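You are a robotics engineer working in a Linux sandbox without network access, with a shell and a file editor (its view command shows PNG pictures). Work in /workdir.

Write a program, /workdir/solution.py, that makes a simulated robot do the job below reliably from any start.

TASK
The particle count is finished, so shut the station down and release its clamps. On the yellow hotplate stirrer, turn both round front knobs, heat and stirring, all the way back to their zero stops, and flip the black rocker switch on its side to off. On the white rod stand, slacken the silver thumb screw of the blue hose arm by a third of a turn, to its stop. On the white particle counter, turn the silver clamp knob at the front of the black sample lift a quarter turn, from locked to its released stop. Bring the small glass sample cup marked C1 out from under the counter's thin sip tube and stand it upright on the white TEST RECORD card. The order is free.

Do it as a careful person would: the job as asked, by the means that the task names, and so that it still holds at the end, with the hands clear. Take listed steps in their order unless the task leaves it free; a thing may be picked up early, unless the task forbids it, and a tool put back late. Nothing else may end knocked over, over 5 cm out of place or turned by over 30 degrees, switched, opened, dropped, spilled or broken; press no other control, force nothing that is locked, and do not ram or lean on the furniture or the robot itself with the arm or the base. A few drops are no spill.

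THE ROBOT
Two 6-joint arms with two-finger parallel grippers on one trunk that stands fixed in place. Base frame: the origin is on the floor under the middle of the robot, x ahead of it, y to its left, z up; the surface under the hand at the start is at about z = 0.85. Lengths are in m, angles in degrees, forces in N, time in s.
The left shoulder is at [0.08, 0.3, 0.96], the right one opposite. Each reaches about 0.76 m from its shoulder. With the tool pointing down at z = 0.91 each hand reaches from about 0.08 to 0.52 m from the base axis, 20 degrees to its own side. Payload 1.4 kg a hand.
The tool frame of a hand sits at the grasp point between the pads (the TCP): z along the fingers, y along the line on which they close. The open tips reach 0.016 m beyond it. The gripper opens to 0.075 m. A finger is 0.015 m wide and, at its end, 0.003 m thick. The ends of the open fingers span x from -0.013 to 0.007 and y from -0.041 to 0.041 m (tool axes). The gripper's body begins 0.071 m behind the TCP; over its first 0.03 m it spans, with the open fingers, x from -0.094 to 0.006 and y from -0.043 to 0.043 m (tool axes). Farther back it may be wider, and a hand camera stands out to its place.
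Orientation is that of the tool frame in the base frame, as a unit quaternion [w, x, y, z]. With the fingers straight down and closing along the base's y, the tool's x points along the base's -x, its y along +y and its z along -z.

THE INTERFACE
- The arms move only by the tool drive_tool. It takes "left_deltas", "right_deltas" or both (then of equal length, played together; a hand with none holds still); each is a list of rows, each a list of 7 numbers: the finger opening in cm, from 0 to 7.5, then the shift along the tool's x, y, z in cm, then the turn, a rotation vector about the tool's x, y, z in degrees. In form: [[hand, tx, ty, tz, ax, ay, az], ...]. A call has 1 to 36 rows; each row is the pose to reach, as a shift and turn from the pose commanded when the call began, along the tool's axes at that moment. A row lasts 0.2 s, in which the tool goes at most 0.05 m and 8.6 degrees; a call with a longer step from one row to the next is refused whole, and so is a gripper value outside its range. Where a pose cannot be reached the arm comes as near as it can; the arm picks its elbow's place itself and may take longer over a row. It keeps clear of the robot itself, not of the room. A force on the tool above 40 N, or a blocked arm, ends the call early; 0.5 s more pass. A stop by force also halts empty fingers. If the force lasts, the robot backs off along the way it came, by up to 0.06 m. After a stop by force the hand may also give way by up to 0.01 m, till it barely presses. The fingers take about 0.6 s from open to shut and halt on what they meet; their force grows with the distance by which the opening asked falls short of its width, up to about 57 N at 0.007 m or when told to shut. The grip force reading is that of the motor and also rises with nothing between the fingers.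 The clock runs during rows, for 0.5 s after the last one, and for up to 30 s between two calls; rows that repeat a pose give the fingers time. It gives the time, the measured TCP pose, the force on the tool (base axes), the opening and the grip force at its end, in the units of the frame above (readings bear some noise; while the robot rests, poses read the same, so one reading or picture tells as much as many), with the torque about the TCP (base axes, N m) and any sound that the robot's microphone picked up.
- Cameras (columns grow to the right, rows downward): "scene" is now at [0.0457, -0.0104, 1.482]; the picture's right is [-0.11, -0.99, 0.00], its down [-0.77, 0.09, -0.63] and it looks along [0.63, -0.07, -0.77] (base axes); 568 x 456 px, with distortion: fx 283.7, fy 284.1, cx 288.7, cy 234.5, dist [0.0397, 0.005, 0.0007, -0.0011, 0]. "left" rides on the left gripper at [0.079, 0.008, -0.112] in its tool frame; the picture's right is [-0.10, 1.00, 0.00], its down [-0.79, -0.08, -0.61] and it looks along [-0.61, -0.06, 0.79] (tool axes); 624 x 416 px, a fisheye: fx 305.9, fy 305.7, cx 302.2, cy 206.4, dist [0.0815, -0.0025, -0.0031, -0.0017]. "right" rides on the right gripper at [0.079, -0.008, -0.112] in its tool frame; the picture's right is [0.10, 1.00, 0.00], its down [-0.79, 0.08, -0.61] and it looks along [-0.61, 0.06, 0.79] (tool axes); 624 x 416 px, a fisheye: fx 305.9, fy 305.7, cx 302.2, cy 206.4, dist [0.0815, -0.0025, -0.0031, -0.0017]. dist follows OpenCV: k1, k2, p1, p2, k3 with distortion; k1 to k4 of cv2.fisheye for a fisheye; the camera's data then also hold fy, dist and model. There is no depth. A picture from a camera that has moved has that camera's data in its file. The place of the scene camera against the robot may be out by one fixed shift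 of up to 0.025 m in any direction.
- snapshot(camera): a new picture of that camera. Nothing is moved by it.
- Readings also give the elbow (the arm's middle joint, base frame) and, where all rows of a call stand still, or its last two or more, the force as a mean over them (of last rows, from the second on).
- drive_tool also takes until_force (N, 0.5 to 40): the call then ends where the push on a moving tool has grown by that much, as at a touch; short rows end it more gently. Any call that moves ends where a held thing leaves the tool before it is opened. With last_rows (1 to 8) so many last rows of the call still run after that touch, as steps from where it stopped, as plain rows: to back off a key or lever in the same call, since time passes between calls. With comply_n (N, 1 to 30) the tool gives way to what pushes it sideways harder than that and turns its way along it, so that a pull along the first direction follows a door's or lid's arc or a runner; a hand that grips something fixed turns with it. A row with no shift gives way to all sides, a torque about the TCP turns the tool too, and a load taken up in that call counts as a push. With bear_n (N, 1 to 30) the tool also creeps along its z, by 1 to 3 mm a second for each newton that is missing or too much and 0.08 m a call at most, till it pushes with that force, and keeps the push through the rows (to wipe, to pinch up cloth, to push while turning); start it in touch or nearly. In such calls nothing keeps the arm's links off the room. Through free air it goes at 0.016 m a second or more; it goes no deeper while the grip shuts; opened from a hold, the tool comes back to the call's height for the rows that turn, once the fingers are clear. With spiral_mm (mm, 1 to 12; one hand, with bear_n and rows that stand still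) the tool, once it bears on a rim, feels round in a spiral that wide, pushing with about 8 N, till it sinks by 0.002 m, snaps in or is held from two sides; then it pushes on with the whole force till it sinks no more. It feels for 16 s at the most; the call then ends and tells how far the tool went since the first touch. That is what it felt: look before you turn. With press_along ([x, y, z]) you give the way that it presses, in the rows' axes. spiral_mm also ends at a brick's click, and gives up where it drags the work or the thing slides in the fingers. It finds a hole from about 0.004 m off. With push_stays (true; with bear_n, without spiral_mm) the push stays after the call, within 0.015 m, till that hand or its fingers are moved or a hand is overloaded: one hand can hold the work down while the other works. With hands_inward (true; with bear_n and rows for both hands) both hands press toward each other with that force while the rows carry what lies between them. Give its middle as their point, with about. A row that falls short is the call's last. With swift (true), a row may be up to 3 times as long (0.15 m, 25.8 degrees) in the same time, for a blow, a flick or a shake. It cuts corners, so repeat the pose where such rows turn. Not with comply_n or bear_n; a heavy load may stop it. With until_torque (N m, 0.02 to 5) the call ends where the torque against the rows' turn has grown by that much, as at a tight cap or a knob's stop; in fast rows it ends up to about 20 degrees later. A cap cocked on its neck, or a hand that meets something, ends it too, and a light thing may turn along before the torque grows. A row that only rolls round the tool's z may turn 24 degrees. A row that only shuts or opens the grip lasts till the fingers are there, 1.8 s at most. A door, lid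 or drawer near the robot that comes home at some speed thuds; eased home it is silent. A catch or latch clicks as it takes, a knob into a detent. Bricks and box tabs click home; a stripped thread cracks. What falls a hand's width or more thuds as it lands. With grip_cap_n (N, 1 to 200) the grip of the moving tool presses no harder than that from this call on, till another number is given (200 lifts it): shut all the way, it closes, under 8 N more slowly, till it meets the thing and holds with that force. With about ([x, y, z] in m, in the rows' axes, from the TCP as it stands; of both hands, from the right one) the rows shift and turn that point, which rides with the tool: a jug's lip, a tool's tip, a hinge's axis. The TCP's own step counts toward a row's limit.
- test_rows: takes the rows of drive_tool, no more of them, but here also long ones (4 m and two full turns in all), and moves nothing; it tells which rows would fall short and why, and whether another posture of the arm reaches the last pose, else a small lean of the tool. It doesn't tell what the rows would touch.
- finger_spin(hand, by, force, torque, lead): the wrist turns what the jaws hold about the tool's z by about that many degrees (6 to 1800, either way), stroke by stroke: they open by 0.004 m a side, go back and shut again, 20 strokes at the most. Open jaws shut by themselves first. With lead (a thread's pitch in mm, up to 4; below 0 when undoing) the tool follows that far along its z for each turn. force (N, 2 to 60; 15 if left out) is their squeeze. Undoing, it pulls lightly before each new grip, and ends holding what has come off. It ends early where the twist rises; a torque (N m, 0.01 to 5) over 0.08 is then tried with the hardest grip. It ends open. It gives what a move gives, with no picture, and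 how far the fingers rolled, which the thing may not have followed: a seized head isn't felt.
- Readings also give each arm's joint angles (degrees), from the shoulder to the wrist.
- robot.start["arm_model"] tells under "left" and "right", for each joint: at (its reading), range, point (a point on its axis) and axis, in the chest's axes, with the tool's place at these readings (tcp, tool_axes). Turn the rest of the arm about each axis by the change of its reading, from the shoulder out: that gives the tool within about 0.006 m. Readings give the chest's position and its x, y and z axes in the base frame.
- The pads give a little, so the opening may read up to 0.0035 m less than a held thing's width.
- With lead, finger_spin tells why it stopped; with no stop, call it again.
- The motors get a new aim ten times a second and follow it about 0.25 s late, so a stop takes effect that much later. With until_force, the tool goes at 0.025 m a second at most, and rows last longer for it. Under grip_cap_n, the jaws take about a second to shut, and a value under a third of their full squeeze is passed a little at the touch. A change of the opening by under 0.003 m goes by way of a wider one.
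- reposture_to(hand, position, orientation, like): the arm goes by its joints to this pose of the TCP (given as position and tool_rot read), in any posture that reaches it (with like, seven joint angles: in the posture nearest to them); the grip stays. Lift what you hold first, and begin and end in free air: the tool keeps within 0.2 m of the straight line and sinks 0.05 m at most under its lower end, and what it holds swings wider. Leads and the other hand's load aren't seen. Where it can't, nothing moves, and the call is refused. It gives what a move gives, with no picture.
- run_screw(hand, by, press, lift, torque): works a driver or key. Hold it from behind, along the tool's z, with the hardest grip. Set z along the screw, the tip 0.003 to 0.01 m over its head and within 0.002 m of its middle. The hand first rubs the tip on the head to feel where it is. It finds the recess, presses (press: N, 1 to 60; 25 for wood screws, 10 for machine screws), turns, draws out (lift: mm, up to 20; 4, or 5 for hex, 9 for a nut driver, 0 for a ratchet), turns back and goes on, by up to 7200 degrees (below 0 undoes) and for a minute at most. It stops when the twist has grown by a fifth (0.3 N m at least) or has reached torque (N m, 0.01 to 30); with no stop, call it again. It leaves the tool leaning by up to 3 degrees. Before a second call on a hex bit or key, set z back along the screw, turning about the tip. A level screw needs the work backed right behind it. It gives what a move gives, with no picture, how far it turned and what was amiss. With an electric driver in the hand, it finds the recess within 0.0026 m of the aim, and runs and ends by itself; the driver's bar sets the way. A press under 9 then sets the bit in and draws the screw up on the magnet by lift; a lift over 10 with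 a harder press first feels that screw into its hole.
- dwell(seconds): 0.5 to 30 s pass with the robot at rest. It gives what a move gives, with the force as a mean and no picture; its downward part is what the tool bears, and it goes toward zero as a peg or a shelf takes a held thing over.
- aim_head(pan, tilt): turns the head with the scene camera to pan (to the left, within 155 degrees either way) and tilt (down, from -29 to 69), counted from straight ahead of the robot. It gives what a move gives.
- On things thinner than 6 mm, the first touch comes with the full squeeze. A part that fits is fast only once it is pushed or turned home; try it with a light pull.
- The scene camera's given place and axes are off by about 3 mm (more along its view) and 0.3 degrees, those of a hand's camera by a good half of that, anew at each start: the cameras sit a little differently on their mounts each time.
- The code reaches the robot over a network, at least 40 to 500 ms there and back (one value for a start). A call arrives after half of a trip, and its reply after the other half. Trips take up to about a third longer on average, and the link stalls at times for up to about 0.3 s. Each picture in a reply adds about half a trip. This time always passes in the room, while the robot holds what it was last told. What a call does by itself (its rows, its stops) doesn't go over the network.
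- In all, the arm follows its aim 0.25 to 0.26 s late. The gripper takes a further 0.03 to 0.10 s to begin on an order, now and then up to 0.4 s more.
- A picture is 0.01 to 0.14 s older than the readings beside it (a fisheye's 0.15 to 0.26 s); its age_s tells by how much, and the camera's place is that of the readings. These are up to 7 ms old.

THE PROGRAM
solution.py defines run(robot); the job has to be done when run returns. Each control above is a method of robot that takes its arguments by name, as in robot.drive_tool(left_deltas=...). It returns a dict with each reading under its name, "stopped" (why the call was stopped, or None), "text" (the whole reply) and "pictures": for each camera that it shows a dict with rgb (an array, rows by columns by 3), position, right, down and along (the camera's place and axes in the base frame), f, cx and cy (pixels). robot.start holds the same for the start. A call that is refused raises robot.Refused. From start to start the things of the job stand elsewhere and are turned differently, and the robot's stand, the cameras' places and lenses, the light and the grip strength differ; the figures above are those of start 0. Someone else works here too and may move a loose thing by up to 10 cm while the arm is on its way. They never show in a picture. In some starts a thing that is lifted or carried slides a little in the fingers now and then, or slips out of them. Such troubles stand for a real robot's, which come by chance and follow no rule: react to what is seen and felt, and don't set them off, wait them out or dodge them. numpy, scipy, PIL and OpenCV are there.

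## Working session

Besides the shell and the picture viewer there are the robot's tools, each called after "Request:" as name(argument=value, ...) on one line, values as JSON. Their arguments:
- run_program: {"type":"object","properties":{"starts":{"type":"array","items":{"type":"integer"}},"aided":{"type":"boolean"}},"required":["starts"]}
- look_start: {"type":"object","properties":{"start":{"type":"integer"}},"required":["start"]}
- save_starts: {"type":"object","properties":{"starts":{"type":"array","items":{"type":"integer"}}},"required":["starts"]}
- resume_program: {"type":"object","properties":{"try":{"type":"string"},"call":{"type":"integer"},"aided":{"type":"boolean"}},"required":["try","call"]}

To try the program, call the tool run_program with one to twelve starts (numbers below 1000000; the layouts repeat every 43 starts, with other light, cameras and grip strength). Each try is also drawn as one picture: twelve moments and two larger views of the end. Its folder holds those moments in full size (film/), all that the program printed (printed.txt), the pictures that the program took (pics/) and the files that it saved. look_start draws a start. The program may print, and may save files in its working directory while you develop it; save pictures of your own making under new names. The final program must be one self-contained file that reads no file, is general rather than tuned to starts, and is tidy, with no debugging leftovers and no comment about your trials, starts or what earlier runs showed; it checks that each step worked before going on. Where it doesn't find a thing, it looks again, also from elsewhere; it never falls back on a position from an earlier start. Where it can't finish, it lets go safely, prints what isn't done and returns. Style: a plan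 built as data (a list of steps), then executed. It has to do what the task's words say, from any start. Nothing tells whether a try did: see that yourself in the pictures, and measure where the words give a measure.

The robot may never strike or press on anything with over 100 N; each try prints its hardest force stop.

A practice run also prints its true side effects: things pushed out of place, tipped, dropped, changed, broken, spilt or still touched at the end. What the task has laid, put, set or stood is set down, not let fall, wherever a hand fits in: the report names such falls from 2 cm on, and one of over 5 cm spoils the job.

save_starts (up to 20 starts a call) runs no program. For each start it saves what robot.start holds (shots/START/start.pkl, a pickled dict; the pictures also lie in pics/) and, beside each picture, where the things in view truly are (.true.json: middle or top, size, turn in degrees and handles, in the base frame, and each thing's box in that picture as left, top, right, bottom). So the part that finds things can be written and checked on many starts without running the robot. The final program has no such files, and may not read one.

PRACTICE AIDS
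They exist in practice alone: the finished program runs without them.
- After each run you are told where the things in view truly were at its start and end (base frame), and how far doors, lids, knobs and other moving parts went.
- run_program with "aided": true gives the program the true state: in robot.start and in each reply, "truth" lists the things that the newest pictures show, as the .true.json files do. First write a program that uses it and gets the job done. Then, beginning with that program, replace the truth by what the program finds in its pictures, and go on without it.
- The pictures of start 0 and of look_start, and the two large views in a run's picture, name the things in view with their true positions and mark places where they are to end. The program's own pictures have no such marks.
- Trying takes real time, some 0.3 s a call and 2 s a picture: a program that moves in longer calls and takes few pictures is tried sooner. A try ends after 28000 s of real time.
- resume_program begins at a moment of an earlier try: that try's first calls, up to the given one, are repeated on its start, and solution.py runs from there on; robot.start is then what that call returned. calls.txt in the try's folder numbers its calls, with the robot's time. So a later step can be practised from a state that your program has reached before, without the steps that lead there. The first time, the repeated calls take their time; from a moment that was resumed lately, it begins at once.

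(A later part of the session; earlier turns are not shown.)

```bash
cd /workdir && cat src/d1_fit.py src/d2_models.py
```

```text
# ---------------------------------------------------------------- fitting edge models to pictures

LIGHT, WARMTH = 0, 1
DIRECTIONS = 16
EDGE = np.dtype([("point", float, 3), ("along", float, 3), ("facing", float, (2, 3)),
                 ("radius", float), ("channel", int), ("sign", int), ("weight", float)])


def edge(corners, channel=LIGHT, sign=0, facing=(), radius=0.0, step=0.005, weight=1.0,
         frame=np.eye(4)):
    """Samples along a line of corners.

    `sign` tells whether the channel is higher (1) or lower (-1) on its left, or either (0).
    It shows only from the side of each `facing` direction. With a radius, it is the
    right-hand outline of a rod along that line.
    """
    corners = carry(frame, corners)
    lengths = np.r_[0, np.cumsum(np.linalg.norm(np.diff(corners, axis=0), axis=1))]
    count = max(round(lengths[-1] / step), 1)
    marks = (np.arange(count) + 0.5) * lengths[-1] / count
    samples = np.zeros(count, EDGE)
    samples["point"] = np.transpose([np.interp(marks, lengths, axis) for axis in corners.T])
    samples["along"] = unit(np.diff(corners, axis=0))[np.searchsorted(lengths, marks) - 1]
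    samples["facing"][:, :len(facing)] = unit(np.reshape(facing, (-1, 3))) @ frame[:3, :3].T
    for name, value in dict(radius=radius, channel=channel, sign=sign, weight=weight).items():
        samples[name] = value
    return samples


def rod(corners, radius, *arguments, **options):
    """Both outlines of a rod, or of a thin line; their left is the inside."""
    return np.r_[edge(corners, *arguments, radius=radius, **options),
                 edge(corners[::-1], *arguments, radius=radius, **options)]


def ring(radius, z=0.0, start=0.0, end=360.0):
    """Corners of an anticlockwise arc about the z axis; the radius may vary along it."""
    angles = np.radians(np.linspace(start, end, 121))
    return np.c_[radius * np.cos(angles), radius * np.sin(angles), np.full(121, z)]


def rectangle(xs, ys, z=0.0):
    return [(xs[i], ys[j], z) for i, j in ((0, 0), (1, 0), (1, 1), (0, 1), (0, 0))]


class Picture:
    """A camera picture with its lens, its edges, and the part of it that the hand hides."""

    def __init__(self, data, hand=None):
        axes = Rotation.from_matrix(np.c_[data["right"], data["down"], data["along"]])
        self.frame = shift(data["position"]) @ turn(axes.as_rotvec(degrees=True))
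        self.focal = float(data["f"]), float(data["fy"])
        self.centre = float(data["cx"]), float(data["cy"])
        self.fisheye = data["model"] == "fisheye"
        self.lens = [float(k) for k in data["dist"][:4 if self.fisheye else 2]]
        self.slack = 4 if self.fisheye else 2
        self.rgb = np.asarray(data["rgb"], np.float32)
        self.size = np.array(self.rgb.shape[1::-1])
        total = self.rgb.sum(-1)
        self.channels = [np.sqrt(total / 3 + 20),
                         4 * (self.rgb[..., 0] - self.rgb[..., 2]) / (total + 60)]
        self.slopes = np.array([
            [cv2.Sobel(cv2.GaussianBlur(channel, (0, 0), 0.7), -1, *order, scale=1 / 8)
             for order in ((1, 0), (0, 1))] for channel in self.channels])
        self.free = np.pad(np.ones(self.size[::-1] - 6, np.uint8), 3)
        if hand:
            self.hide_hand(hand.pose, hand.opening)

    def hide_hand(self, tool, opening):
        parts = [[(x, sign * (opening / 2 + y), z) for z, back, front, thickness in FINGER
                  for x in (back, front) for y in (0, thickness)]
                 + [(0.016, sign * (opening / 2 + 0.025), -0.068)] for sign in (-1, 1)]
        parts.append(list(product((0.01, -0.01), (-0.048, 0, 0.048), (-0.066, -0.11))))
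        for part in parts:
            outline = cv2.convexHull(self.project(carry(tool, part)).astype(np.int32))
            cv2.fillConvexPoly(self.free, outline, 0)
        self.free = cv2.erode(self.free, np.ones((9, 9), np.uint8))

    def through_lens(self, points):
        """Pixels of points given in the camera's frame."""
        x, y, z = np.moveaxis(points, -1, 0)
        out = np.sqrt(x * x + y * y) + 1e-9
        ideal = np.arctan2(out, z) if self.fisheye else out / np.maximum(z, 0.01)
        squared, bend = np.minimum(ideal, 1.6) ** 2, 0
        for k in self.lens[::-1]:
            bend = (bend + k) * squared
        scale = ideal * (1 + bend) / out
        return np.stack([x * scale * self.focal[0] + self.centre[0],
                         y * scale * self.focal[1] + self.centre[1]], -1)

    def project(self, points):
        return self.through_lens(carry(inverse(self.frame), points))

    def at_height(self, pixels, z):
        """The points at height z that lie behind these pixels of the head camera."""
        flat = (np.asarray(pixels, float) - self.centre) / self.focal
        straight = flat
        for _ in range(5):
            squared = (straight ** 2).sum(-1, keepdims=True)
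            straight = flat / (1 + squared * (self.lens[0] + squared * self.lens[1]))
        rays = np.c_[straight, np.ones(len(straight))] @ self.frame[:3, :3].T
        return self.frame[:3, 3] + rays * (z - self.frame[2, 3]) / rays[:, 2:]

    def cells(self, pixels):
        """Flat indices of the nearest pixels; those outside the picture land on its border."""
        u, v = (np.clip(pixels[..., k] + 0.5, 0, int(self.size[k]) - 1).astype(np.int32) for k in (0, 1))
        return v * self.size[0] + u

    def shows(self, pixels):
        return self.free.ravel()[self.cells(pixels)] > 0

    def sample(self, image, pixels):
        return map_coordinates(image, [pixels[..., 1], pixels[..., 0]], order=1, mode="nearest")

    def trace(self, edges, poses):
        """For each pose: the edge points in the camera's frame, their left in the picture,
        and whether they face the camera."""
        T = inverse(self.frame) @ poses
        sight = edges["point"] - inverse(T)[..., None, :3, 3]
        distance = np.linalg.norm(sight, axis=-1, keepdims=True)
        right = np.cross(sight, edges["along"])
        off_axis = np.linalg.norm(right, axis=-1, keepdims=True)
        radius = edges["radius"][:, None]
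        radius = np.hypot(radius, (radius > 0) * distance * 0.8 / self.focal[0])
        points = edges["point"] + right * radius / np.sqrt(
            np.maximum(off_axis ** 2 - radius ** 2, 1e-6))
        ahead = carry(T, points + 0.001 * edges["along"])
        points = carry(T, points)
        left = unit(self.through_lens(ahead) - self.through_lens(points))[..., ::-1] * [1, -1]
        facing = np.einsum("...nj,nkj->...nk", sight / distance, edges["facing"])
        seen = ((facing <= -0.08 * np.abs(edges["facing"]).max(-1)).all(-1)
                & (off_axis > 0.25 * distance)[..., 0])
        return points, left, seen

    @cached_property
    def nearby_edges(self):
        """By channel, signedness and direction: how much more of an edge lies near each
        pixel than lies about there anyway."""
        def above_chance(near):
            return 100 * self.free * (cv2.GaussianBlur(near, (0, 0), self.slack / 2)
                                      - 0.8 * cv2.blur(near, (10 * self.slack + 1,) * 2))

        disc = cv2.getStructuringElement(cv2.MORPH_ELLIPSE, (2 * self.slack - 1,) * 2)
        maps = np.zeros((2, 2, DIRECTIONS, *self.free.shape), np.int8)
        for channel, (du, dv) in enumerate(self.slopes):
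            for k in range(DIRECTIONS // 2):
                cos, sin = np.float32([f(2 * np.pi * k / DIRECTIONS) for f in (np.cos, np.sin)])
                across, aslant = du * cos + dv * sin, dv * cos - du * sin
                up, down = (cv2.dilate(edge_strength(sign * across, aslant) * self.free, disc)
                            for sign in (1, -1))
                maps[channel, 0, k::DIRECTIONS // 2] = above_chance(np.maximum(up, down))
                maps[channel, 1, k::DIRECTIONS // 2] = above_chance(up), above_chance(down)
        return maps.ravel()

    def rough_scores(self, edges, pose, offsets):
        """How well the edges fit, to within a few pixels, for each offset from a pose."""
        points, left, seen = self.trace(edges, pose)
        edges, points, left = edges[seen], points[seen], left[seen]
        angle = np.arctan2(left[:, 1], left[:, 0]) + np.pi * (edges["sign"] < 0)
        plane = ((2 * edges["channel"] + (edges["sign"] != 0)) * DIRECTIONS
                 + np.round(angle / (2 * np.pi) * DIRECTIONS).astype(int) % DIRECTIONS)
        points, offsets = np.float32(points), np.float32(offsets @ self.frame[:3, :3])
        return np.concatenate([
            self.nearby_edges[plane * self.free.size + self.cells(self.through_lens(points + some[:, None]))]
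            @ edges["weight"] for some in np.array_split(offsets, len(offsets) // 200 + 1)])

    def match(self, edges, poses, reach):
        """Search across each edge: its place and left, the best edge's offset and strength,
        and the weight of those in view."""
        points, left, seen = self.trace(edges, poses)
        pixels = self.through_lens(points)
        steps = np.arange(-reach - 0.5, reach + 0.6, 0.5)
        probes = pixels[..., None, :] + steps[:, None] * left[..., None, :]
        channel = np.broadcast_to(edges["channel"][:, None], probes.shape[:-1])
        slope = np.stack([map_coordinates(slopes, [channel, probes[..., 1], probes[..., 0]], order=1)
                          for slopes in self.slopes.swapaxes(0, 1)], -1)
        across = (slope * left[..., None, :]).sum(-1)
        aslant = (slope * (left[..., ::-1] * [1, -1])[..., None, :]).sum(-1)
        sign = edges["sign"][:, None]
        across = np.where(sign == 0, np.abs(across), sign * across)
        before, here, after = across[..., :-2], across[..., 1:-1], across[..., 2:]
        strength = edge_strength(here, aslant[..., 1:-1]) * ((here >= before) & (here > after))
        offset = steps[1:-1] + 0.25 * (after - before) / np.maximum(2 * here - before - after, 1e-6)
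        best = np.argmax(strength * np.maximum(here, 0) ** 0.25
                         * np.exp(-0.5 * (steps[1:-1] / reach * 1.3) ** 2), -1)[..., None]
        offset, strength = (np.take_along_axis(a, best, -1)[..., 0] for a in (offset, strength))
        return (pixels, left, np.clip(offset, -reach, reach), strength,
                edges["weight"] * seen * self.shows(pixels))


def edge_strength(across, aslant):
    """From 0 to 1: how clearly a slope runs across an edge."""
    across = np.maximum(across, 0) ** 2
    return across / (across + 6 * aslant ** 2 + 0.02)


@dataclass
class Search:
    """How far a thing may be from a guess: along and about the base's axes (m, degrees)."""
    reach: tuple
    twist: tuple


@dataclass
class Fit:
    pose: np.ndarray
    share: float
    support: float


def moved(poses, pivot, steps):
    """Poses after steps (shift, then rotation vector, in base axes) about a point of theirs."""
    centre = (poses @ np.r_[pivot, 1])[..., :3]
    return shift(centre + steps[..., :3]) @ turn(steps[..., 3:]) @ shift(-centre) @ poses


def fit_edges(picture, edges, pivot, guesses, search, candidates=10):
    """The pose near one of the guesses at which a model's edges lie best on the picture's."""
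    guesses = np.reshape(guesses, (-1, 4, 4))
    limits = np.r_[search.reach, search.twist]
    distance = np.linalg.norm(carry(guesses, [pivot])[:, 0] - picture.frame[:3, 3], axis=-1)
    pace = 1.4 * picture.slack * np.median(distance) / picture.focal[0]
    offsets = np.transpose(grid(*[pace * np.arange(-(r // pace), r // pace + 1)
                                  for r in search.reach]))
    offsets = offsets[np.linalg.norm(offsets / search.reach, axis=1) <= 1.05]
    twists = [0 * X] + [sign * 0.55 * twist * axis for axis, twist in zip((X, Y, Z), search.twist)
                        for sign in (-1, 1) if twist > 3.5]
    sparse = edges[::len(edges) // 200 + 1]
    scores = np.array([[picture.rough_scores(sparse, moved(guess, pivot, np.r_[0 * X, twist]), offsets)
                        for twist in twists] for guess in guesses])
    origins, steps = [], []
    for _ in range(candidates):
        g, t, o = np.unravel_index(np.argmax(scores), scores.shape)
        origins.append(guesses[g])
        steps.append(np.r_[offsets[o], twists[t]])
        scores[g][:, np.linalg.norm(offsets - offsets[o], axis=1) < 1.8 * pace] = -np.inf
    origins, steps = np.array(origins), np.array(steps)

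    spread = limits / 2
    nudges = np.diag(np.r_[[1e-4] * 3, [0.02] * 3])
    for reach in picture.slack * np.array([2, 1.5, 1.5, 1, 1, 0.75, 0.5, 0.5]):
        reach = max(reach, 1.5)
        pixels, left, offset, strength, weight = picture.match(
            edges, moved(origins, pivot, steps), reach)
        nudged = moved(origins[:, None], pivot, steps[:, None] + nudges)
        change = picture.through_lens(picture.trace(edges, nudged)[0]) - pixels[:, None]
        jacobian = (change * left[:, None]).sum(-1) * (spread / nudges.diagonal())[:, None]
        update = np.zeros_like(steps)
        for _ in range(4):
            miss = offset - np.einsum("kin,ki->kn", jacobian, update)
            trust = 0.3 * weight * strength / (1 + (miss / (0.35 * reach)) ** 2) ** 2 / (reach / 2) ** 2
            weighted = jacobian * trust[:, None]
            update = np.linalg.solve(weighted @ jacobian.transpose(0, 2, 1) + np.eye(6),
                                     weighted @ offset[..., None] - (steps / spread)[..., None])[..., 0]
        steps = steps + update * spread
    poses = moved(origins, pivot, steps)
    support, weight = agreement(picture, edges, poses)
    best = np.argmax(support - 0.2 * weight - 0.5 * ((steps / spread) ** 2).sum(1))
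    return Fit(poses[best], support[best] / max(weight[best], 1), support[best])


def agreement(picture, edges, poses):
    """The weight of the edges found where they should be, and of all those in view."""
    _, _, offset, strength, weight = picture.match(edges, poses, 2.0)
    return (weight * strength * np.exp(-0.5 * offset ** 2)).sum(-1), weight.sum(-1)


# ---------------------------------------------------------------- edge models of the things

DISPLAY = (0.0284, 0.0492), (0.0299, 0.0849)
KNOB_TOP = 0.0165


def mm(*corners):
    return np.array(corners) / 1000


def mirrored(edges):
    """The same edges on the other side of y = 0."""
    edges = edges.copy()
    edges["point"] *= [1, -1, 1]
    edges["along"] *= [-1, 1, -1]
    edges["facing"] *= [1, -1, 1]
    return edges


def hotplate_edges():
    yellow = dict(channel=WARMTH, sign=1, step=0.008)
    marks = dict(channel=WARMTH, sign=-1, facing=[Z], frame=PANEL)
    knob = dict(facing=[Z], frame=PANEL @ shift(0, 0.042, 0), weight=0.6)
    side = np.r_[
        edge(mm((62, 97, -3), (-28, 97, -3)), facing=[Z, -Y], radius=0.0044, frame=PANEL, **yellow),
        edge(mm((325, 100.5, 41), (88, 100.5, 41), (62.5, 100.5, 47.7)), facing=[Y], **yellow),
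        edge(mm((20, 100.5, 35.4), (-15, 100.5, 22.3)), facing=[Y], **yellow),
        edge(mm((110, 90.5, 64), (300, 90.5, 64)), facing=[Z, Y], weight=0.6, **yellow),
        edge(rectangle(*DISPLAY), **marks),
        edge(ring(0.0152, KNOB_TOP), **knob),
        edge(ring(0.0175, 0.001), **knob)]
    switch = shift(0.127, 0.105, 0.0515) @ turn(X, -90)
    return np.r_[
        side, mirrored(side),
        edge(mm((-29, 95, -5.7), (-29, -95, -5.7)), facing=[Z], radius=0.0044, frame=PANEL, **yellow),
        edge(mm((103, -85, 64), (103, 85, 64)), facing=[Z], **yellow),
        edge(rectangle((0.0245, 0.0362), (-0.0192, 0.0192)), **marks),
        edge(rectangle((-0.0107, 0.0107), (-0.0052, 0.0052)), WARMTH, -1, [Z], step=0.002, frame=switch)]


def stand_edges():
    screw = shift(0, 0, SCREW_Z) @ turn(Y, -90)
    hose = mm((13, 20, 316), (15.8, 55, 327), (21.8, 92, 340.4), (23.7, 106, 342.3), (26, 122, 339.7))
    return np.r_[
        rod(mm((10.6, -20, 215), (10.6, -20, 284)), 0.0072, sign=1),
        rod(mm((10.6, -20, 326), (10.6, -20, 410)), 0.0072, sign=1),
        edge(ring(0.0117, 0.019), step=0.002, frame=screw),
        edge(rectangle((-0.008, 0.0155), (-0.032, 0.0136), -0.001), step=0.003, frame=screw),
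        rod(hose, 0.0058, WARMTH, -1, step=0.004),
        rod(mm((26.3, 137.1, 332.1), (25.6, 141.9, 326.2)), 0.0072, WARMTH, 1, step=0.002),
        rod(mm((25, 145.9, 321.2), (24, 153.1, 312.3)), 0.0041, WARMTH, 1, step=0.002)]


def star_edges(turned):
    angles = np.radians(np.linspace(0, 360, 121))
    face = shift(-0.051, 0, 0.052) @ turn(Y, -90) @ turn(Z, turned - 90)
    return edge(ring(0.0182 + 0.0028 * np.cos(5 * angles)), step=0.002, frame=face)


def counter_edges():
    outline = np.concatenate([ring(0.015, PLATFORM_Z, start, start + 90) + (x, y, 0) for x, y, start in
                              ((0.021, 0.14, 0), (-0.033, 0.14, 90), (-0.033, 0.03, 180))])
    return np.r_[
        edge(np.r_[[(0.036, 0.03, PLATFORM_Z)], outline], sign=-1),
        rod(mm((0, 0, 24), (0, 0, 70)), 0.018, sign=-1, step=0.004),
        rod(mm((0, 0, 75), (0, 0, 270)), 0.0135, step=0.01),
        edge(mm((-15, 196, 282), (-15, -39, 282), (-15, -39, 443)), step=0.012),
        rod(mm((-5, 99, 67), (-5, 99, 125)), 0.0012, sign=1, step=0.008)]


def cup_edges():
    return np.r_[rod(ring(0.0275, 0.0355), 0.001, sign=1),
                 rod(ring(0.0275, 0.002), 0.001, sign=1),
                 rod(mm((0, 0, 2), (0, 0, 35)), CUP_RADIUS, step=0.003)]


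def card_edges():
    return np.r_[edge(rectangle((-0.0635, 0.0635), (-0.038, 0.038), CARD_THICKNESS), step=0.008)]
```

```bash
cd /workdir && cat src/e_hand.py src/f_plans.py
```

```text
# ---------------------------------------------------------------- moving an arm

FOLDED = np.array([[-30.0, 125.0, 60.0], [-10.0, 100.0, 60.0], [-30.0, 105.0, 30.0]])
TRAVEL_GAP = 0.03
# Friction leaves each joint this many degrees behind its command, in the way it last moved.
JOINT_DRAG = np.array([0.22, 0.62, 0.42, 0.25, 0.2, 0.15])


def joint_line(start, end, step=4.0):
    count = int(np.abs(end - start).max() / step) + 1
    return start + np.linspace(0, 1, count + 1)[:, None] * (end - start)


def find_route(side, start, end, opening, solids):
    """Postures between which straight joint moves keep the arm clear, the end included."""
    gaps = np.minimum(TRAVEL_GAP, clearance(side, [start, end], opening, solids) - 0.003)

    def retreats(q):
        T = arm_frames(side, q)[-1]
        poses = [shift(0, 0, up) @ drawn_back(T, back)
                 for up, back in ((0, 0.06), (0.06, 0), (0.06, 0.08), (0.14, 0.08))]
        found = np.r_[solve_joints(side, np.array(poses)),
                      [[q[0], *fold, 0, q[5] * k] for fold in FOLDED for k in (1, 0)]]
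        return [q] + list(found[joint_room(found) > 0])

    def clear(a, b):
        line = joint_line(a, b, 3.0)
        from_ends = [np.abs(line - q).max(1) for q in (start, end)]
        need = np.min([gap + 0.0006 * np.maximum(far - 6, 0)
                       for gap, far in zip(gaps, from_ends)], axis=0)
        return (clearance(side, line, opening, solids) >= np.minimum(need, TRAVEL_GAP)).all()

    outs = [q for q in retreats(start) if clear(start, q)]
    ins = [q for q in retreats(end) if clear(q, end)]
    routes = [np.array([start, a, b, end]) for a in outs for b in ins]
    for route in sorted(routes, key=lambda r: np.linalg.norm(np.diff(r, axis=0), axis=1).sum()):
        if clear(route[1], route[2]):
            return [b for a, b in zip(route, route[1:]) if np.any(a != b)]
    raise Trouble(f"no clear way for the {side} arm")


class Hand:
    """One arm. `aim` is the pose at which it is expected to rest under the present command."""

    def __init__(self, cell, side):
        self.cell, self.side = cell, side
        self.aim = self.pose
        self.grip = FULL_OPENING
        self.way = np.zeros(6)

    def read(self, name):
        return self.cell.reading[f"{self.side}_{name}"]

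    @property
    def pose(self):
        w, x, y, z = self.read("tool_rot")
        return shift(self.read("position")) @ turn(
            Rotation.from_quat([x, y, z, w]).as_rotvec(degrees=True))

    @property
    def opening(self):
        return self.read("opening")

    @property
    def lag(self):
        """Where the tool is, seen from where it is aimed (base axes)."""
        return self.pose[:3, 3] - self.aim[:3, 3]

    def commands(self, poses):
        """The present command and those that bring the tool through `poses` against friction."""
        poses = np.array([self.aim, *poses])
        q = solve_joints(self.side, poses)
        ways = [self.way]
        for step in np.diff(q, axis=0):
            ways.append(np.clip(ways[-1] + step / 0.12, -1, 1))
        self.way = ways[-1]
        led = arm_frames(self.side, q + JOINT_DRAG * np.array(ways))[-1]
        return led @ inverse(arm_frames(self.side, q)[-1]) @ poses

    def play(self, poses, **options):
        for first in range(0, len(poses), 36):
            part = poses[first:first + 36]
            commands = self.commands(part)
            steps = inverse(commands[0]) @ commands[1:]
            rows = np.c_[np.full(len(part), 100 * self.grip), 100 * steps[:, :3, 3], rotvec(steps)]
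            self.cell.reading = self.cell.robot.drive_tool(
                **{f"{self.side}_deltas": rows.tolist()}, **options)
            self.aim = part[-1]
            if self.cell.reading["stopped"]:
                self.aim = self.pose
                raise Trouble(f"the {self.side} arm stopped: {self.cell.reading['stopped']}")

    def glide(self, T, step=0.015):
        self.play([*between(self.aim, T, step), T])

    def settle(self, T, step=0.015, tolerance=0.0012, tries=4):
        """Go to T in free air, and take out what the soft joints leave over."""
        self.aim = self.pose
        for _ in range(tries):
            self.glide(T, step)
            miss = np.linalg.norm(self.lag)
            self.aim = self.pose
            if miss < tolerance:
                return
            if miss > 0.02:
                raise Trouble(f"the {self.side} arm does not get to its place")

    def travel(self, T):
        """Go to T by the joints, round everything that is known."""
        self.aim = self.pose
        q, end = solve_joints(self.side, np.array([self.aim, T]))
        poses = []
        for stop in find_route(self.side, q, end, self.grip, self.cell.solids(self.side)):
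            line = arm_frames(self.side, joint_line(q, stop, 0.5))[-1]
            steps = inverse(line[:-1]) @ line[1:]
            rows = np.cumsum(np.maximum(np.linalg.norm(steps[:, :3, 3], axis=1) / 0.028,
                                        np.linalg.norm(rotvec(steps), axis=1) / 5.5))
            marks = np.linspace(0, rows[-1], int(rows[-1]) + 2)[1:-1]
            poses += [*line[1:][np.searchsorted(rows, marks)], line[-1], line[-1]]
            q = stop
        self.play(poses)
        self.aim = self.pose

    def set_fingers(self, opening):
        self.grip = opening
        self.play([self.aim] * 3)

    def squeeze(self, force):
        self.grip = 0.0
        self.play([self.aim] * 6, grip_cap_n=force)

    def park(self, outward=25.0):
        yaw = outward if self.side == "left" else -outward
        self.travel(arm_frames(self.side, [yaw, -48, 128, 50, 0, 0])[-1])


# ---------------------------------------------------------------- choosing grasps

FINGER_GAP = 0.011
BRUSH = 0.002
NEAR, FAR = 0.03, 0.08


def joint_cost(room):
    return 0.6 * np.maximum(12 - room, 0)


def gap_cost(gap):
    return 3000 * np.maximum(0.007 - gap, 0)


def rate(side, poses, opening, solids):
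    """Joint room and clearance of tool poses; no clearance is given to one out of reach."""
    if len(poses) == 0:
        return np.zeros((2, 0))
    q = solve_joints(side, poses)
    room = joint_room(q)
    gap = np.full(len(q), -1.0)
    if (room > 0).any():
        gap[room > 0] = clearance(side, q[room > 0], opening, solids)
    return room, gap


def rate_entry(side, poses, opening, solids):
    """As rate(), for the worst point of a straight way in along the fingers."""
    rating = np.array(rate(side, poses, opening, solids))
    for back in (NEAR / 2, NEAR, FAR):
        alive = rating[1] > -BRUSH
        rating[:, alive] = np.minimum(
            rating[:, alive], rate(side, drawn_back(poses[alive], back), opening, solids))
    return rating


@dataclass
class Stroke:
    """One grip on a dial: the tool's pose in the dial's frame, and how far it can turn."""
    side: str
    grasp: np.ndarray
    degrees: float


def plan_stroke(cell, dial, pose, wanted, sides=SIDES, like=None):
    """The best grip for turning a dial anticlockwise by up to `wanted` degrees."""
    rolls = np.arange(180, -180, -5)
    grips = [(lean, tilt, short) for lean in dial.leans
             for tilt, short in ((0, 0.007), (0, 0.0105), (7, 0.009), (-7, 0.009))]
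    best, best_cost = None, np.inf
    for side in sides:
        solids = cell.solids(side, {dial.device: pose}, without=[dial.name])
        for lean, tilt, short in grips:
            base_cost = 0.25 * abs(lean) + abs(tilt) + 1500 * (short - 0.007)
            if base_cost > best_cost:
                continue
            grasps = turn(Z, rolls) @ turn(Y, lean) @ turn(X, tilt) @ shift(0, 0, -short)
            poses = pose @ dial.frame @ grasps
            room, gap = rate(side, poses, dial.width, solids)
            held = np.where(gap > 0, joint_cost(room) + gap_cost(gap), np.inf)
            if np.isinf(held).all():
                continue
            room, gap = rate_entry(side, poses, dial.width + 2 * FINGER_GAP, solids)
            free = np.where(gap > 0, joint_cost(room) + gap_cost(gap), np.inf)
            if like is not None:
                base_cost = base_cost + 0.3 * np.linalg.norm(rotvec(inverse(like) @ grasps), axis=1)
            for count in range(int(np.ceil(wanted / 5)), 1, -1):
                costs = np.max([np.roll(held, -k) for k in range(count + 1)], axis=0)
                costs += np.maximum(free, np.roll(free, -count)) + base_cost
                costs += 0.02 * np.abs(rolls - 2.5 * count)
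                if 5 * count < wanted:
                    costs += 25 + 0.6 * (wanted - 5 * count)
                first = np.argmin(costs)
                if costs[first] < best_cost:
                    best_cost = costs[first]
                    best = Stroke(side, grasps[first], min(5 * count, wanted))
    if best is None:
        raise Trouble(f"the {dial.name} is out of reach")
    return best


PRESS_GAP, PRESS_DEPTH = 0.014, 0.016
SWITCH_STANDOFF = np.array([-0.055, 0.04, 0.025])


def plan_press(cell, pose, sides=SIDES):
    """The arm, and the tool's pose on the hotplate, with the shut fingertips on the switch."""
    pitch, yaw, roll = grid(np.arange(15, 61, 5), np.arange(-70, -14, 5), [0, -25, 25, -50, 50])
    touches = shift(SWITCH_BUTTON) @ aim(pitch, yaw, roll) @ shift(0, 0, -TIP_Z)
    choices = []
    for side in sides:
        solids = cell.solids(side, {"hotplate": pose})
        room, gap = np.min([rate(side, pose @ shift(offset) @ touches, 0, solids)
                            for offset in (0 * Y, PRESS_GAP * Y, SWITCH_STANDOFF)], axis=0)
        room = np.minimum(room, joint_room(
            solve_joints(side, pose @ shift(0, -PRESS_DEPTH, 0) @ touches)))
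        costs = (joint_cost(room) + gap_cost(gap + 0.004) + 0.2 * np.hypot(pitch - 35, yaw + 50)
                 + 0.15 * np.abs(roll))
        choices += [(costs[k], side, touches[k]) for k in np.flatnonzero((gap > 0) & (room > 0))]
    if not choices:
        raise Trouble("the switch is out of reach")
    return min(choices, key=lambda choice: choice[0])[1:]


CARRY_HEIGHT, LIFT_OFF = 0.015, 0.002
PLATFORM_FRONT = np.array([-0.03, 0.099])


@dataclass
class Haul:
    """A move of the cup: the tool's pose on the cup, and the cup's poses after it is gripped."""
    side: str
    grasp: np.ndarray
    opening: float
    way: list
    on_card: bool


def on_platform(counter, cup):
    return PLATFORM.distance(carry(inverse(counter), cup[:3, 3]) * [1, 1, 0] + 0.02 * Z) < 0.004


def plan_haul(cell, counter, cup, sides=SIDES, like=None):
    """The best way to take the cup to the card, or first to a spot where it is easier to grip."""
    pitch, yaw, short, height = grid([22, 26, 30, 34, 38, 42, 48, 56, 68], np.arange(-78, 79, 6),
                                     [0.002, 0.007, 0.011], [0.024, 0.02])
    grasps = turn(Z, yaw) @ shift(-short[:, None] * X + height[:, None] * Z) @ aim(pitch)
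    style = 0.15 * np.abs(pitch - 48) + 40000 * short ** 2 + 250 * (0.024 - height)
    if like is not None:
        style += 0.3 * np.linalg.norm(rotvec(inverse(like) @ grasps), axis=1)
    cup = shift(cup[:3, 3] - counter[:3, 3]) @ counter
    choices = []
    for side, opening in product(sides, (FULL_OPENING, 0.069, 0.064)):
        solids = cell.solids(side, {"counter": counter}, without=["cup"])
        room, gap = rate_entry(side, cup @ grasps, opening, solids)
        costs = (style + joint_cost(room) + gap_cost(gap) + 100 * (FULL_OPENING - opening)
                 + gap_cost(opening / 2 - CUP_RADIUS) / 2
                 + 0.05 * np.abs(solve_joints(side, cup @ grasps)[:, 4]))
        choices += [(costs[k], side, k, opening) for k in np.flatnonzero(gap > -BRUSH)]
    card = cell.place["card"][:3, 3] + CARD_THICKNESS * Z
    here = carry(inverse(counter), cup[:3, 3])
    goals = [(0, card)]
    if on_platform(counter, cup) and np.hypot(*(here[:2] - PLATFORM_FRONT)) > 0.015:
        goals.append((10, carry(counter, [*PLATFORM_FRONT, here[2]])))
    goals += [(40 + 40 * part, np.r_[(card + part * (cup[:3, 3] - card))[:2], BENCH_Z])
              for part in (0.25, 0.5)]
    best, best_cost = None, np.inf
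    for detour, goal in goals:
        for cost, side, k, opening in sorted(choices)[:150]:
            if cost + detour > best_cost:
                break
            extra, way = plan_way(cell, side, counter, cup, grasps[k], goal)
            if way and cost + detour + extra < best_cost:
                best, best_cost = Haul(side, grasps[k], opening, way, goal is card), cost + detour + extra
    if best is None:
        raise Trouble("the cup cannot be taken to the card")
    return best


def plan_way(cell, side, counter, cup, grasp, goal):
    """Cost and cup poses of a low, upright carry to `goal`; no poses where there is no way."""
    solids = cell.solids(side, {"counter": counter}, without=["cup"])
    twists = np.arange(-120, 121, 10)
    ends = shift(goal - cup[:3, 3]) @ cup @ turn(Z, twists)
    ends[:, :3, :3] = (turn(Z, heading(cup) + twists))[:, :3, :3]
    room, gap = np.min([rate(side, drawn_back(ends @ grasp, back), FULL_OPENING, solids)
                        for back in (0, 0.06)], axis=0)
    costs = joint_cost(room) + gap_cost(gap) + 0.05 * np.abs(twists)
    way = [cup @ shift(0, 0, LIFT_OFF)]
    if goal[2] > BENCH_Z + PLATFORM_Z / 2:
        end = shift(goal - cup[:3, 3]) @ cup
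        way += [end @ shift(0, 0, LIFT_OFF), end]
        return 0.0, way if way_is_clear(side, way, grasp, solids) else []
    if on_platform(counter, cup):
        out = -carry(inverse(counter), cup[:3, 3])[0] - 0.048 - CUP_RADIUS - 0.015
        way.append(way[0] @ shift(out, 0, 0))
    way.append(shift(0, 0, BENCH_Z + CARRY_HEIGHT - way[-1][2, 3]) @ way[-1])
    for k in [k for k in np.argsort(costs) if gap[k] > 0][:3]:
        above = shift(0, 0, BENCH_Z + CARRY_HEIGHT - goal[2]) @ ends[k]
        if way_is_clear(side, way + [above], grasp, solids):
            return costs[k], way + [above, ends[k]]
    return 0.0, []


def way_is_clear(side, way, grasp, solids):
    cups = np.concatenate([between(a, b, 0.015) for a, b in zip(way, way[1:])])
    if rate(side, cups @ grasp, 2 * CUP_RADIUS, solids)[1].min() <= -BRUSH:
        return False
    middles = cups[:, :3, 3] + CUP_HEIGHT / 2 * Z
    return all(solid.distance(middles).min() > CUP_RADIUS for solid in solids
               if solid.name not in ("bench", "platform", "tube"))


def plan_views(cell, side, pose, sight):
    """Tool poses from which the hand camera sees a thing well, the best first."""
    pitch, yaw, roll, back = grid(
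        sight.pitch + np.array([0, 12, -12, 24, -24]), sight.yaw + np.arange(-60, 61, 15),
        [0, 25, -25], sight.back + np.array([0, 0.04, 0.08, -0.03]))
    poses = pose @ shift(sight.point) @ aim(pitch, yaw, roll) @ shift(-back[:, None] * Z)
    room, gap = rate(side, poses, FULL_OPENING, cell.solids(side))
    costs = (0.5 * np.abs(pitch - sight.pitch) + 0.35 * np.abs(yaw - sight.yaw)
             + 0.3 * np.abs(roll) + 200 * np.abs(back - sight.back) + joint_cost(room))
    views = []
    for k in np.argsort(costs):
        if gap[k] > 0.04 and all(np.linalg.norm(rotvec(inverse(T) @ poses[k])) > 20
                                 for _, T in views):
            views.append((costs[k], poses[k]))
            if len(views) == 4:
                break
    return views
```

```bash
cd /workdir && cat src/g_cell.py src/h_steps.py src/z_run.py; cat dev/mkaid.sh dev/aid_vision.py dev/aid_wrap.py
```

```text
# ---------------------------------------------------------------- the robot and what it knows

def levelled(pose, pivot):
    """A measured pose, turned upright about the tool, where the readings are truest."""
    up = pose[:3, 2]
    tilt = turn(unit(np.cross(up, Z)), np.degrees(np.arccos(np.clip(up[2], -1, 1))))
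    return shift(pivot) @ tilt @ shift(-pivot) @ pose


class Cell:
    """The robot, its latest readings, and the places of the things found so far."""

    def __init__(self, robot):
        self.robot = robot
        self.reading = robot.start
        self.hands = {side: Hand(self, side) for side in SIDES}
        self.working = None
        self.place = {}
        self.screw_turned = 0.0

    def solids(self, side, places=None, without=()):
        """Everything that an arm has to keep clear of."""
        things = {**self.place, **(places or {})}
        return [BENCH, TRUNK] + [solid.placed(pose) for name, pose in things.items()
                                 for solid in SOLIDS[name] if solid.name not in without]

    def use(self, side):
        """The hand that is to work next; the other one is parked first."""
        if self.working not in (None, side):
            self.hands[self.working].park()
        self.working = side
        return self.hands[side]

    def picture(self, camera):
        self.reading = self.robot.dwell(seconds=0.5)
        hand = self.hands.get(camera)
        return Picture(self.robot.snapshot(camera=camera)["pictures"][camera], hand)

    def measure(self, hand, name, search, guess=None, picture=None):
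        """The pose of a thing as this hand's readings have it, and the picture that shows it."""
        picture = picture or self.picture(hand.side)
        pose = locate(picture, name, self.place[name] if guess is None else guess, search)
        self.place[name] = levelled(pose, hand.pose[:3, 3])
        return pose, picture

    def inspect(self, name, sides=SIDES):
        """Look at a thing with a hand camera, from one place after another until it is made out."""
        views = [(cost + 10 * (side != self.working), side, T) for side in sides
                 for cost, T in plan_views(self, side, self.place[name], SIGHTS[name])]
        for _, side, T in sorted(views, key=lambda view: view[0])[:4]:
            try:
                hand = self.use(side)
                hand.grip = FULL_OPENING
                hand.travel(T)
                return self.measure(hand, name, WIDE)
            except Trouble as trouble:
                print(f"{trouble}; looking from elsewhere")
        raise Trouble(f"the {name} cannot be made out from close by")


# ---------------------------------------------------------------- turning dials

TURN_STEP, OVERTURN = 15.0, 15.0


def close_in(cell, hand, name, pose, target):
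    """From a short way off, measure a thing once more and bring the tool to `target` on it."""
    hand.settle(drawn_back(pose @ target, NEAR), tolerance=0.004)
    pose, _ = cell.measure(hand, name, FINE, pose)
    hand.settle(drawn_back(pose @ target, NEAR * 0.7), tolerance=0.002)
    hand.settle(pose @ target, step=0.008)
    return pose


def let_go(hand, opening):
    """Take the load off the arm, open the fingers and draw straight back."""
    hand.glide(hand.pose)
    hand.set_fingers(opening)
    hand.aim = hand.pose
    hand.glide(drawn_back(hand.aim, FAR - 0.01))


def lower_until_it_rests(hand, up, step, most):
    """Lower what the hand holds until it stops following; returns how far it went."""
    start = hand.pose[:3, 3]
    for _ in range(int(most / step) + 1):
        before = hand.pose[:3, 3]
        hand.glide(shift(-step * up) @ hand.aim)
        if (before - hand.pose[:3, 3]) @ up < 0.3 * step and hand.lag @ up > 0.006:
            hand.glide(shift((hand.lag @ up) * up) @ hand.aim)
            return (start - hand.pose[:3, 3]) @ up
    raise Trouble("what the hand holds finds no rest")


def turn_once(cell, dial, wanted):
    """Grip a dial and turn it anticlockwise; returns the angle and whether a stop was felt."""
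    stroke = plan_stroke(cell, dial, cell.place[dial.device], wanted)
    hand = cell.use(stroke.side)
    hand.grip = opening = dial.width + 2 * FINGER_GAP
    hand.travel(drawn_back(cell.place[dial.device] @ dial.frame @ stroke.grasp, FAR))
    pose, _ = cell.measure(hand, dial.device, MEDIUM)
    first, stroke = stroke, plan_stroke(cell, dial, pose, wanted, [hand.side], like=stroke.grasp)
    if np.linalg.norm(rotvec(inverse(first.grasp) @ stroke.grasp)) > 12:
        hand.travel(drawn_back(pose @ dial.frame @ stroke.grasp, FAR))
        pose, _ = cell.measure(hand, dial.device, MEDIUM)
    pose = close_in(cell, hand, dial.device, pose, dial.frame @ stroke.grasp)
    hand.squeeze(dial.squeeze)
    if abs(hand.opening - dial.width) > 0.005:
        raise Trouble(f"the fingers missed the {dial.name}")
    up, start = pose[:3, 2], hand.pose[:3, 3]
    turned, lags = 0.0, []
    while turned < stroke.degrees:
        step = min(TURN_STEP, stroke.degrees - turned)
        axis = pose @ dial.frame
        poses = axis @ turn(Z, -step * np.array([1, 2, 3, 3]) / 3) @ inverse(axis) @ hand.aim
        hand.play(poses)
        turned += step
        lags.append(rotvec(hand.pose @ inverse(hand.aim)) @ axis[:3, 2])
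        if dial is THUMB_SCREW and hand.lag @ up < -0.009:
            drop = lower_until_it_rests(hand, up, 0.015, 0.15) - 0
            break
    let_go(hand, opening)
    return turned, lags


def zero_knob(cell, dial):
    pose, picture = cell.inspect("hotplate")
    for _ in range(4):
        left = pointer_angle(picture, pose, dial)
        if left < 5:
            return
        turn_once(cell, dial, left + OVERTURN)
        pose, picture = cell.inspect("hotplate")
    raise Trouble(f"the {dial.name} does not reach zero")


def slacken_screw(cell):
    cell.inspect("stand")
    total = 0
    while total < 135:
        turned, _ = turn_once(cell, THUMB_SCREW, 60 if total < 40 else 135 - total + 5)
        total += turned
        cell.inspect("stand")
    turn_once(cell, THUMB_SCREW, 30)


def release_clamp(cell):
    cell.inspect("counter")
    total = 0
    while total < 100:
        turned, _ = turn_once(cell, CLAMP_KNOB, max(105 - total, 25))
        total += turned
        cell.inspect("counter")


# ---------------------------------------------------------------- the switch

def switch_off(cell):
    side, touch = plan_press(cell, cell.place["hotplate"])
    hand = cell.use(side)
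    hand.grip = 0.0
    hand.travel(cell.place["hotplate"] @ shift(SWITCH_STANDOFF) @ touch)
    pose, _ = cell.measure(hand, "hotplate", MEDIUM)
    hand.settle(pose @ shift(-0.02, PRESS_GAP + 0.006, 0.006) @ touch, tolerance=0.004)
    pose, _ = cell.measure(hand, "hotplate", FINE, pose)
    hand.settle(pose @ shift(0, PRESS_GAP, 0) @ touch, step=0.008)
    hand.glide(pose @ shift(0, -PRESS_DEPTH, 0) @ touch, step=0.004)
    hand.glide(pose @ shift(0, PRESS_GAP + 0.004, 0) @ touch, step=0.008)
    hand.glide(pose @ shift(SWITCH_STANDOFF) @ touch)
    cell.measure(hand, "hotplate", FINE, pose)
    cell.inspect("hotplate")


# ---------------------------------------------------------------- the cup

CUP_SQUEEZE = 14


def haul_cup(cell):
    haul = plan_haul(cell, cell.place["counter"], cell.place["cup"])
    hand = cell.use(haul.side)
    cell.inspect("card", [hand.side])
    hand.grip = haul.opening
    hand.travel(drawn_back(shift(cell.place["cup"][:3, 3] - cell.place["counter"][:3, 3]) @ cell.place["counter"] @ haul.grasp, FAR))
    counter, picture = cell.measure(hand, "counter", MEDIUM)
    cup, _ = cell.measure(hand, "cup", MEDIUM, picture=picture)
    haul = plan_haul(cell, counter, cup, [hand.side], like=haul.grasp)
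    hand.grip = haul.opening
    cup = shift(cup[:3, 3] - counter[:3, 3]) @ counter
    cup = close_in(cell, hand, "cup", cup, haul.grasp)
    cell.picture(hand.side)
    hand.squeeze(CUP_SQUEEZE)
    cell.picture(hand.side)
    for pose in haul.way[:-1]:
        hand.settle(pose @ haul.grasp, step=0.012, tolerance=0.002, tries=3)
        if abs(hand.opening - 2 * CUP_RADIUS) > 0.005:
            raise Trouble("the cup has left the fingers")
    cell.picture("scene")
    cell.picture(hand.side)
    hand.glide(shift(0, 0, 0.003) @ haul.way[-1] @ haul.grasp, step=0.004)
    lower_until_it_rests(hand, Z, 0.004, 0.03)
    let_go(hand, haul.opening)
    cell.place["cup"] = haul.way[-1]
    return haul.on_card


def move_cup(cell):
    for _ in range(3):
        cell.inspect("counter")
        cell.inspect("cup")
        if haul_cup(cell):
            break
    cell.inspect("card")


# ---------------------------------------------------------------- the job

PLAN = [
    ("find the station", survey),
    ("turn the heat knob to zero", zero_knob, HEAT_KNOB),
    ("turn the stirring knob to zero", zero_knob, STIR_KNOB),
    ("switch the hotplate off", switch_off),
    ("slacken the thumb screw", slacken_screw),
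    ("stand the cup on the card", move_cup),
    ("release the lift clamp", release_clamp),
]


def run(robot):
    cell = Cell(robot)
    for title, action, *arguments in PLAN:
        try:
            action(cell, *arguments)
        except Trouble as trouble:
            print(f"Not done: {title} ({trouble})")
            hand = cell.hands[cell.working]
            let_go(hand, FULL_OPENING)
    cell.hands[cell.working].park()
    cell.picture("scene")
    print(" " * 2500)


cd /workdir; cat src/a_geom.py src/b_arm.py src/c_things.py dev/aid_vision.py src/e_hand.py src/f_plans.py src/g_cell.py src/h_steps.py src/z_run.py dev/aid_wrap.py > solution.py; python -m pyflakes solution.py 2>/dev/null; python -c "import solution"
import pickle, time
WIDE, MEDIUM, FINE = 'wide', 'medium', 'fine'
TRUTH = {}
LOG = []
def absorb(r):
    for t in r.get('truth') or []: TRUTH[t['name']] = t
def true_place(name):
    if name == 'hotplate':
        a, b = np.array(TRUTH['heat knob']['pivot']), np.array(TRUTH['stirring knob']['pivot']); ax = TRUTH['heat knob']['axis']
        return on_bench(*(a + b)[:2] / 2, TRUTH['yaw'] + 2.7)
    if name == 'stand':
        t = TRUTH['arm thumb screw']; return shift(np.array(t['centre']) - SCREW_Z * Z) @ turn(Z, TRUTH['yaw']) @ shift(0.015, 0, 0)
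    if name == 'counter': return TRUTH['station'] @ shift(-0.085, -0.386, 0)
    if name == 'cup':
        t = TRUTH['sample cup']; return shift(*t['centre'][:2], t['foot_top_z'][0]) @ turn(Z, TRUTH['yaw'])
    t = TRUTH['test record card']; return on_bench(*t['centre'][:2], t['yaw'])
class Picture:
    def __init__(s, p, hand): s.p = p
def locate(picture, name, guess, search):
    T = true_place(name); LOG.append(dict(kind='locate', name=name, guess=guess, search=search, true=T)); return T
def pointer_angle(picture, pose, dial): return TRUTH[dial.name]['now']
def survey(cell):
    absorb(cell.robot.start)
    t = TRUTH['arm thumb screw']; TRUTH['yaw'] = np.degrees(np.arctan2(-t['axis'][1], -t['axis'][0])); TRUTH['station'] = on_bench(*t['pivot'][:2], TRUTH['yaw'])
    for hand in cell.hands.values():
        hand.glide(shift(0, 0, 0.08) @ hand.aim, 0.025); hand.park()
    cell.picture('scene')
    for n in SOLIDS: cell.place[n] = true_place(n)
    for n in ('card',):
        t = cell.place[n]; cell.place[n] = t

class Spy:
    def __init__(s, r): s.r = r; s.start = r.start; s.Refused = r.Refused; s.n = 0
    def __getattr__(s, k):
        f = getattr(s.r, k)
        def g(**kw):
            out = f(**kw); s.n += 1; absorb(out)
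            e = dict(kind=k, n=s.n, kw=kw, out={a: b for a, b in out.items() if a != 'pictures'}, where=[x.name for x in traceback.extract_stack()[-7:-1]])
            if k == 'snapshot':
                e['opening'] = {sd: s.last[sd + '_opening'] for sd in SIDES}; e['reading'] = s.last
                print('   pic', s.n, kw['camera'], {n[:6]: (t.get('now'), t['centre']) for n, t in TRUTH.items() if n in WATCH and any(u['name'] == n for u in out.get('truth') or [])} if VERBOSE else '')
            else: s.last = e['out']
            if out.get('stopped'): print('STOPPED', s.n, out['stopped'])
            for l in out.get('text', '').split('\n'):
                if 'sound' in l or 'heard' in l or 'short' in l: print('  !', s.n, l)
            LOG.append(e); return out
        return g
import traceback
VERBOSE = False
WATCH = ['heat knob', 'stirring knob', 'arm thumb screw', 'sample cup', 'lift clamp knob', 'stirrer power switch']
_play = Hand.play
def play(self, poses, **kw):
    w0 = self.way.copy(); a0 = self.aim; p0 = self.pose
    try: _play(self, poses, **kw)
    finally:
        LOG.append(dict(kind='play', side=self.side, w0=w0, w1=self.way.copy(), a0=a0, p0=p0, a1=self.aim, p1=self.pose, where=[x.name for x in traceback.extract_stack()[-6:-1]]))
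        w = [x.name for x in traceback.extract_stack()[-4:-1]]
        print('%3d %6.1f %s %-44s lag %s rot %s op %.1f F %s M %s' % (self.cell.robot.n, self.cell.reading['time'], self.side[0], '>'.join(w)[-44:], np.round(1000 * self.lag, 1), np.round(rotvec(inverse(self.aim) @ self.pose), 1), 1000 * self.opening, self.read('wrist_force'), self.read('ft_torque')))
Hand.play = play
_run = run
def run(robot):
    try: _run(Spy(robot))
    finally: pickle.dump(LOG, open('log.pkl', 'wb'))
```

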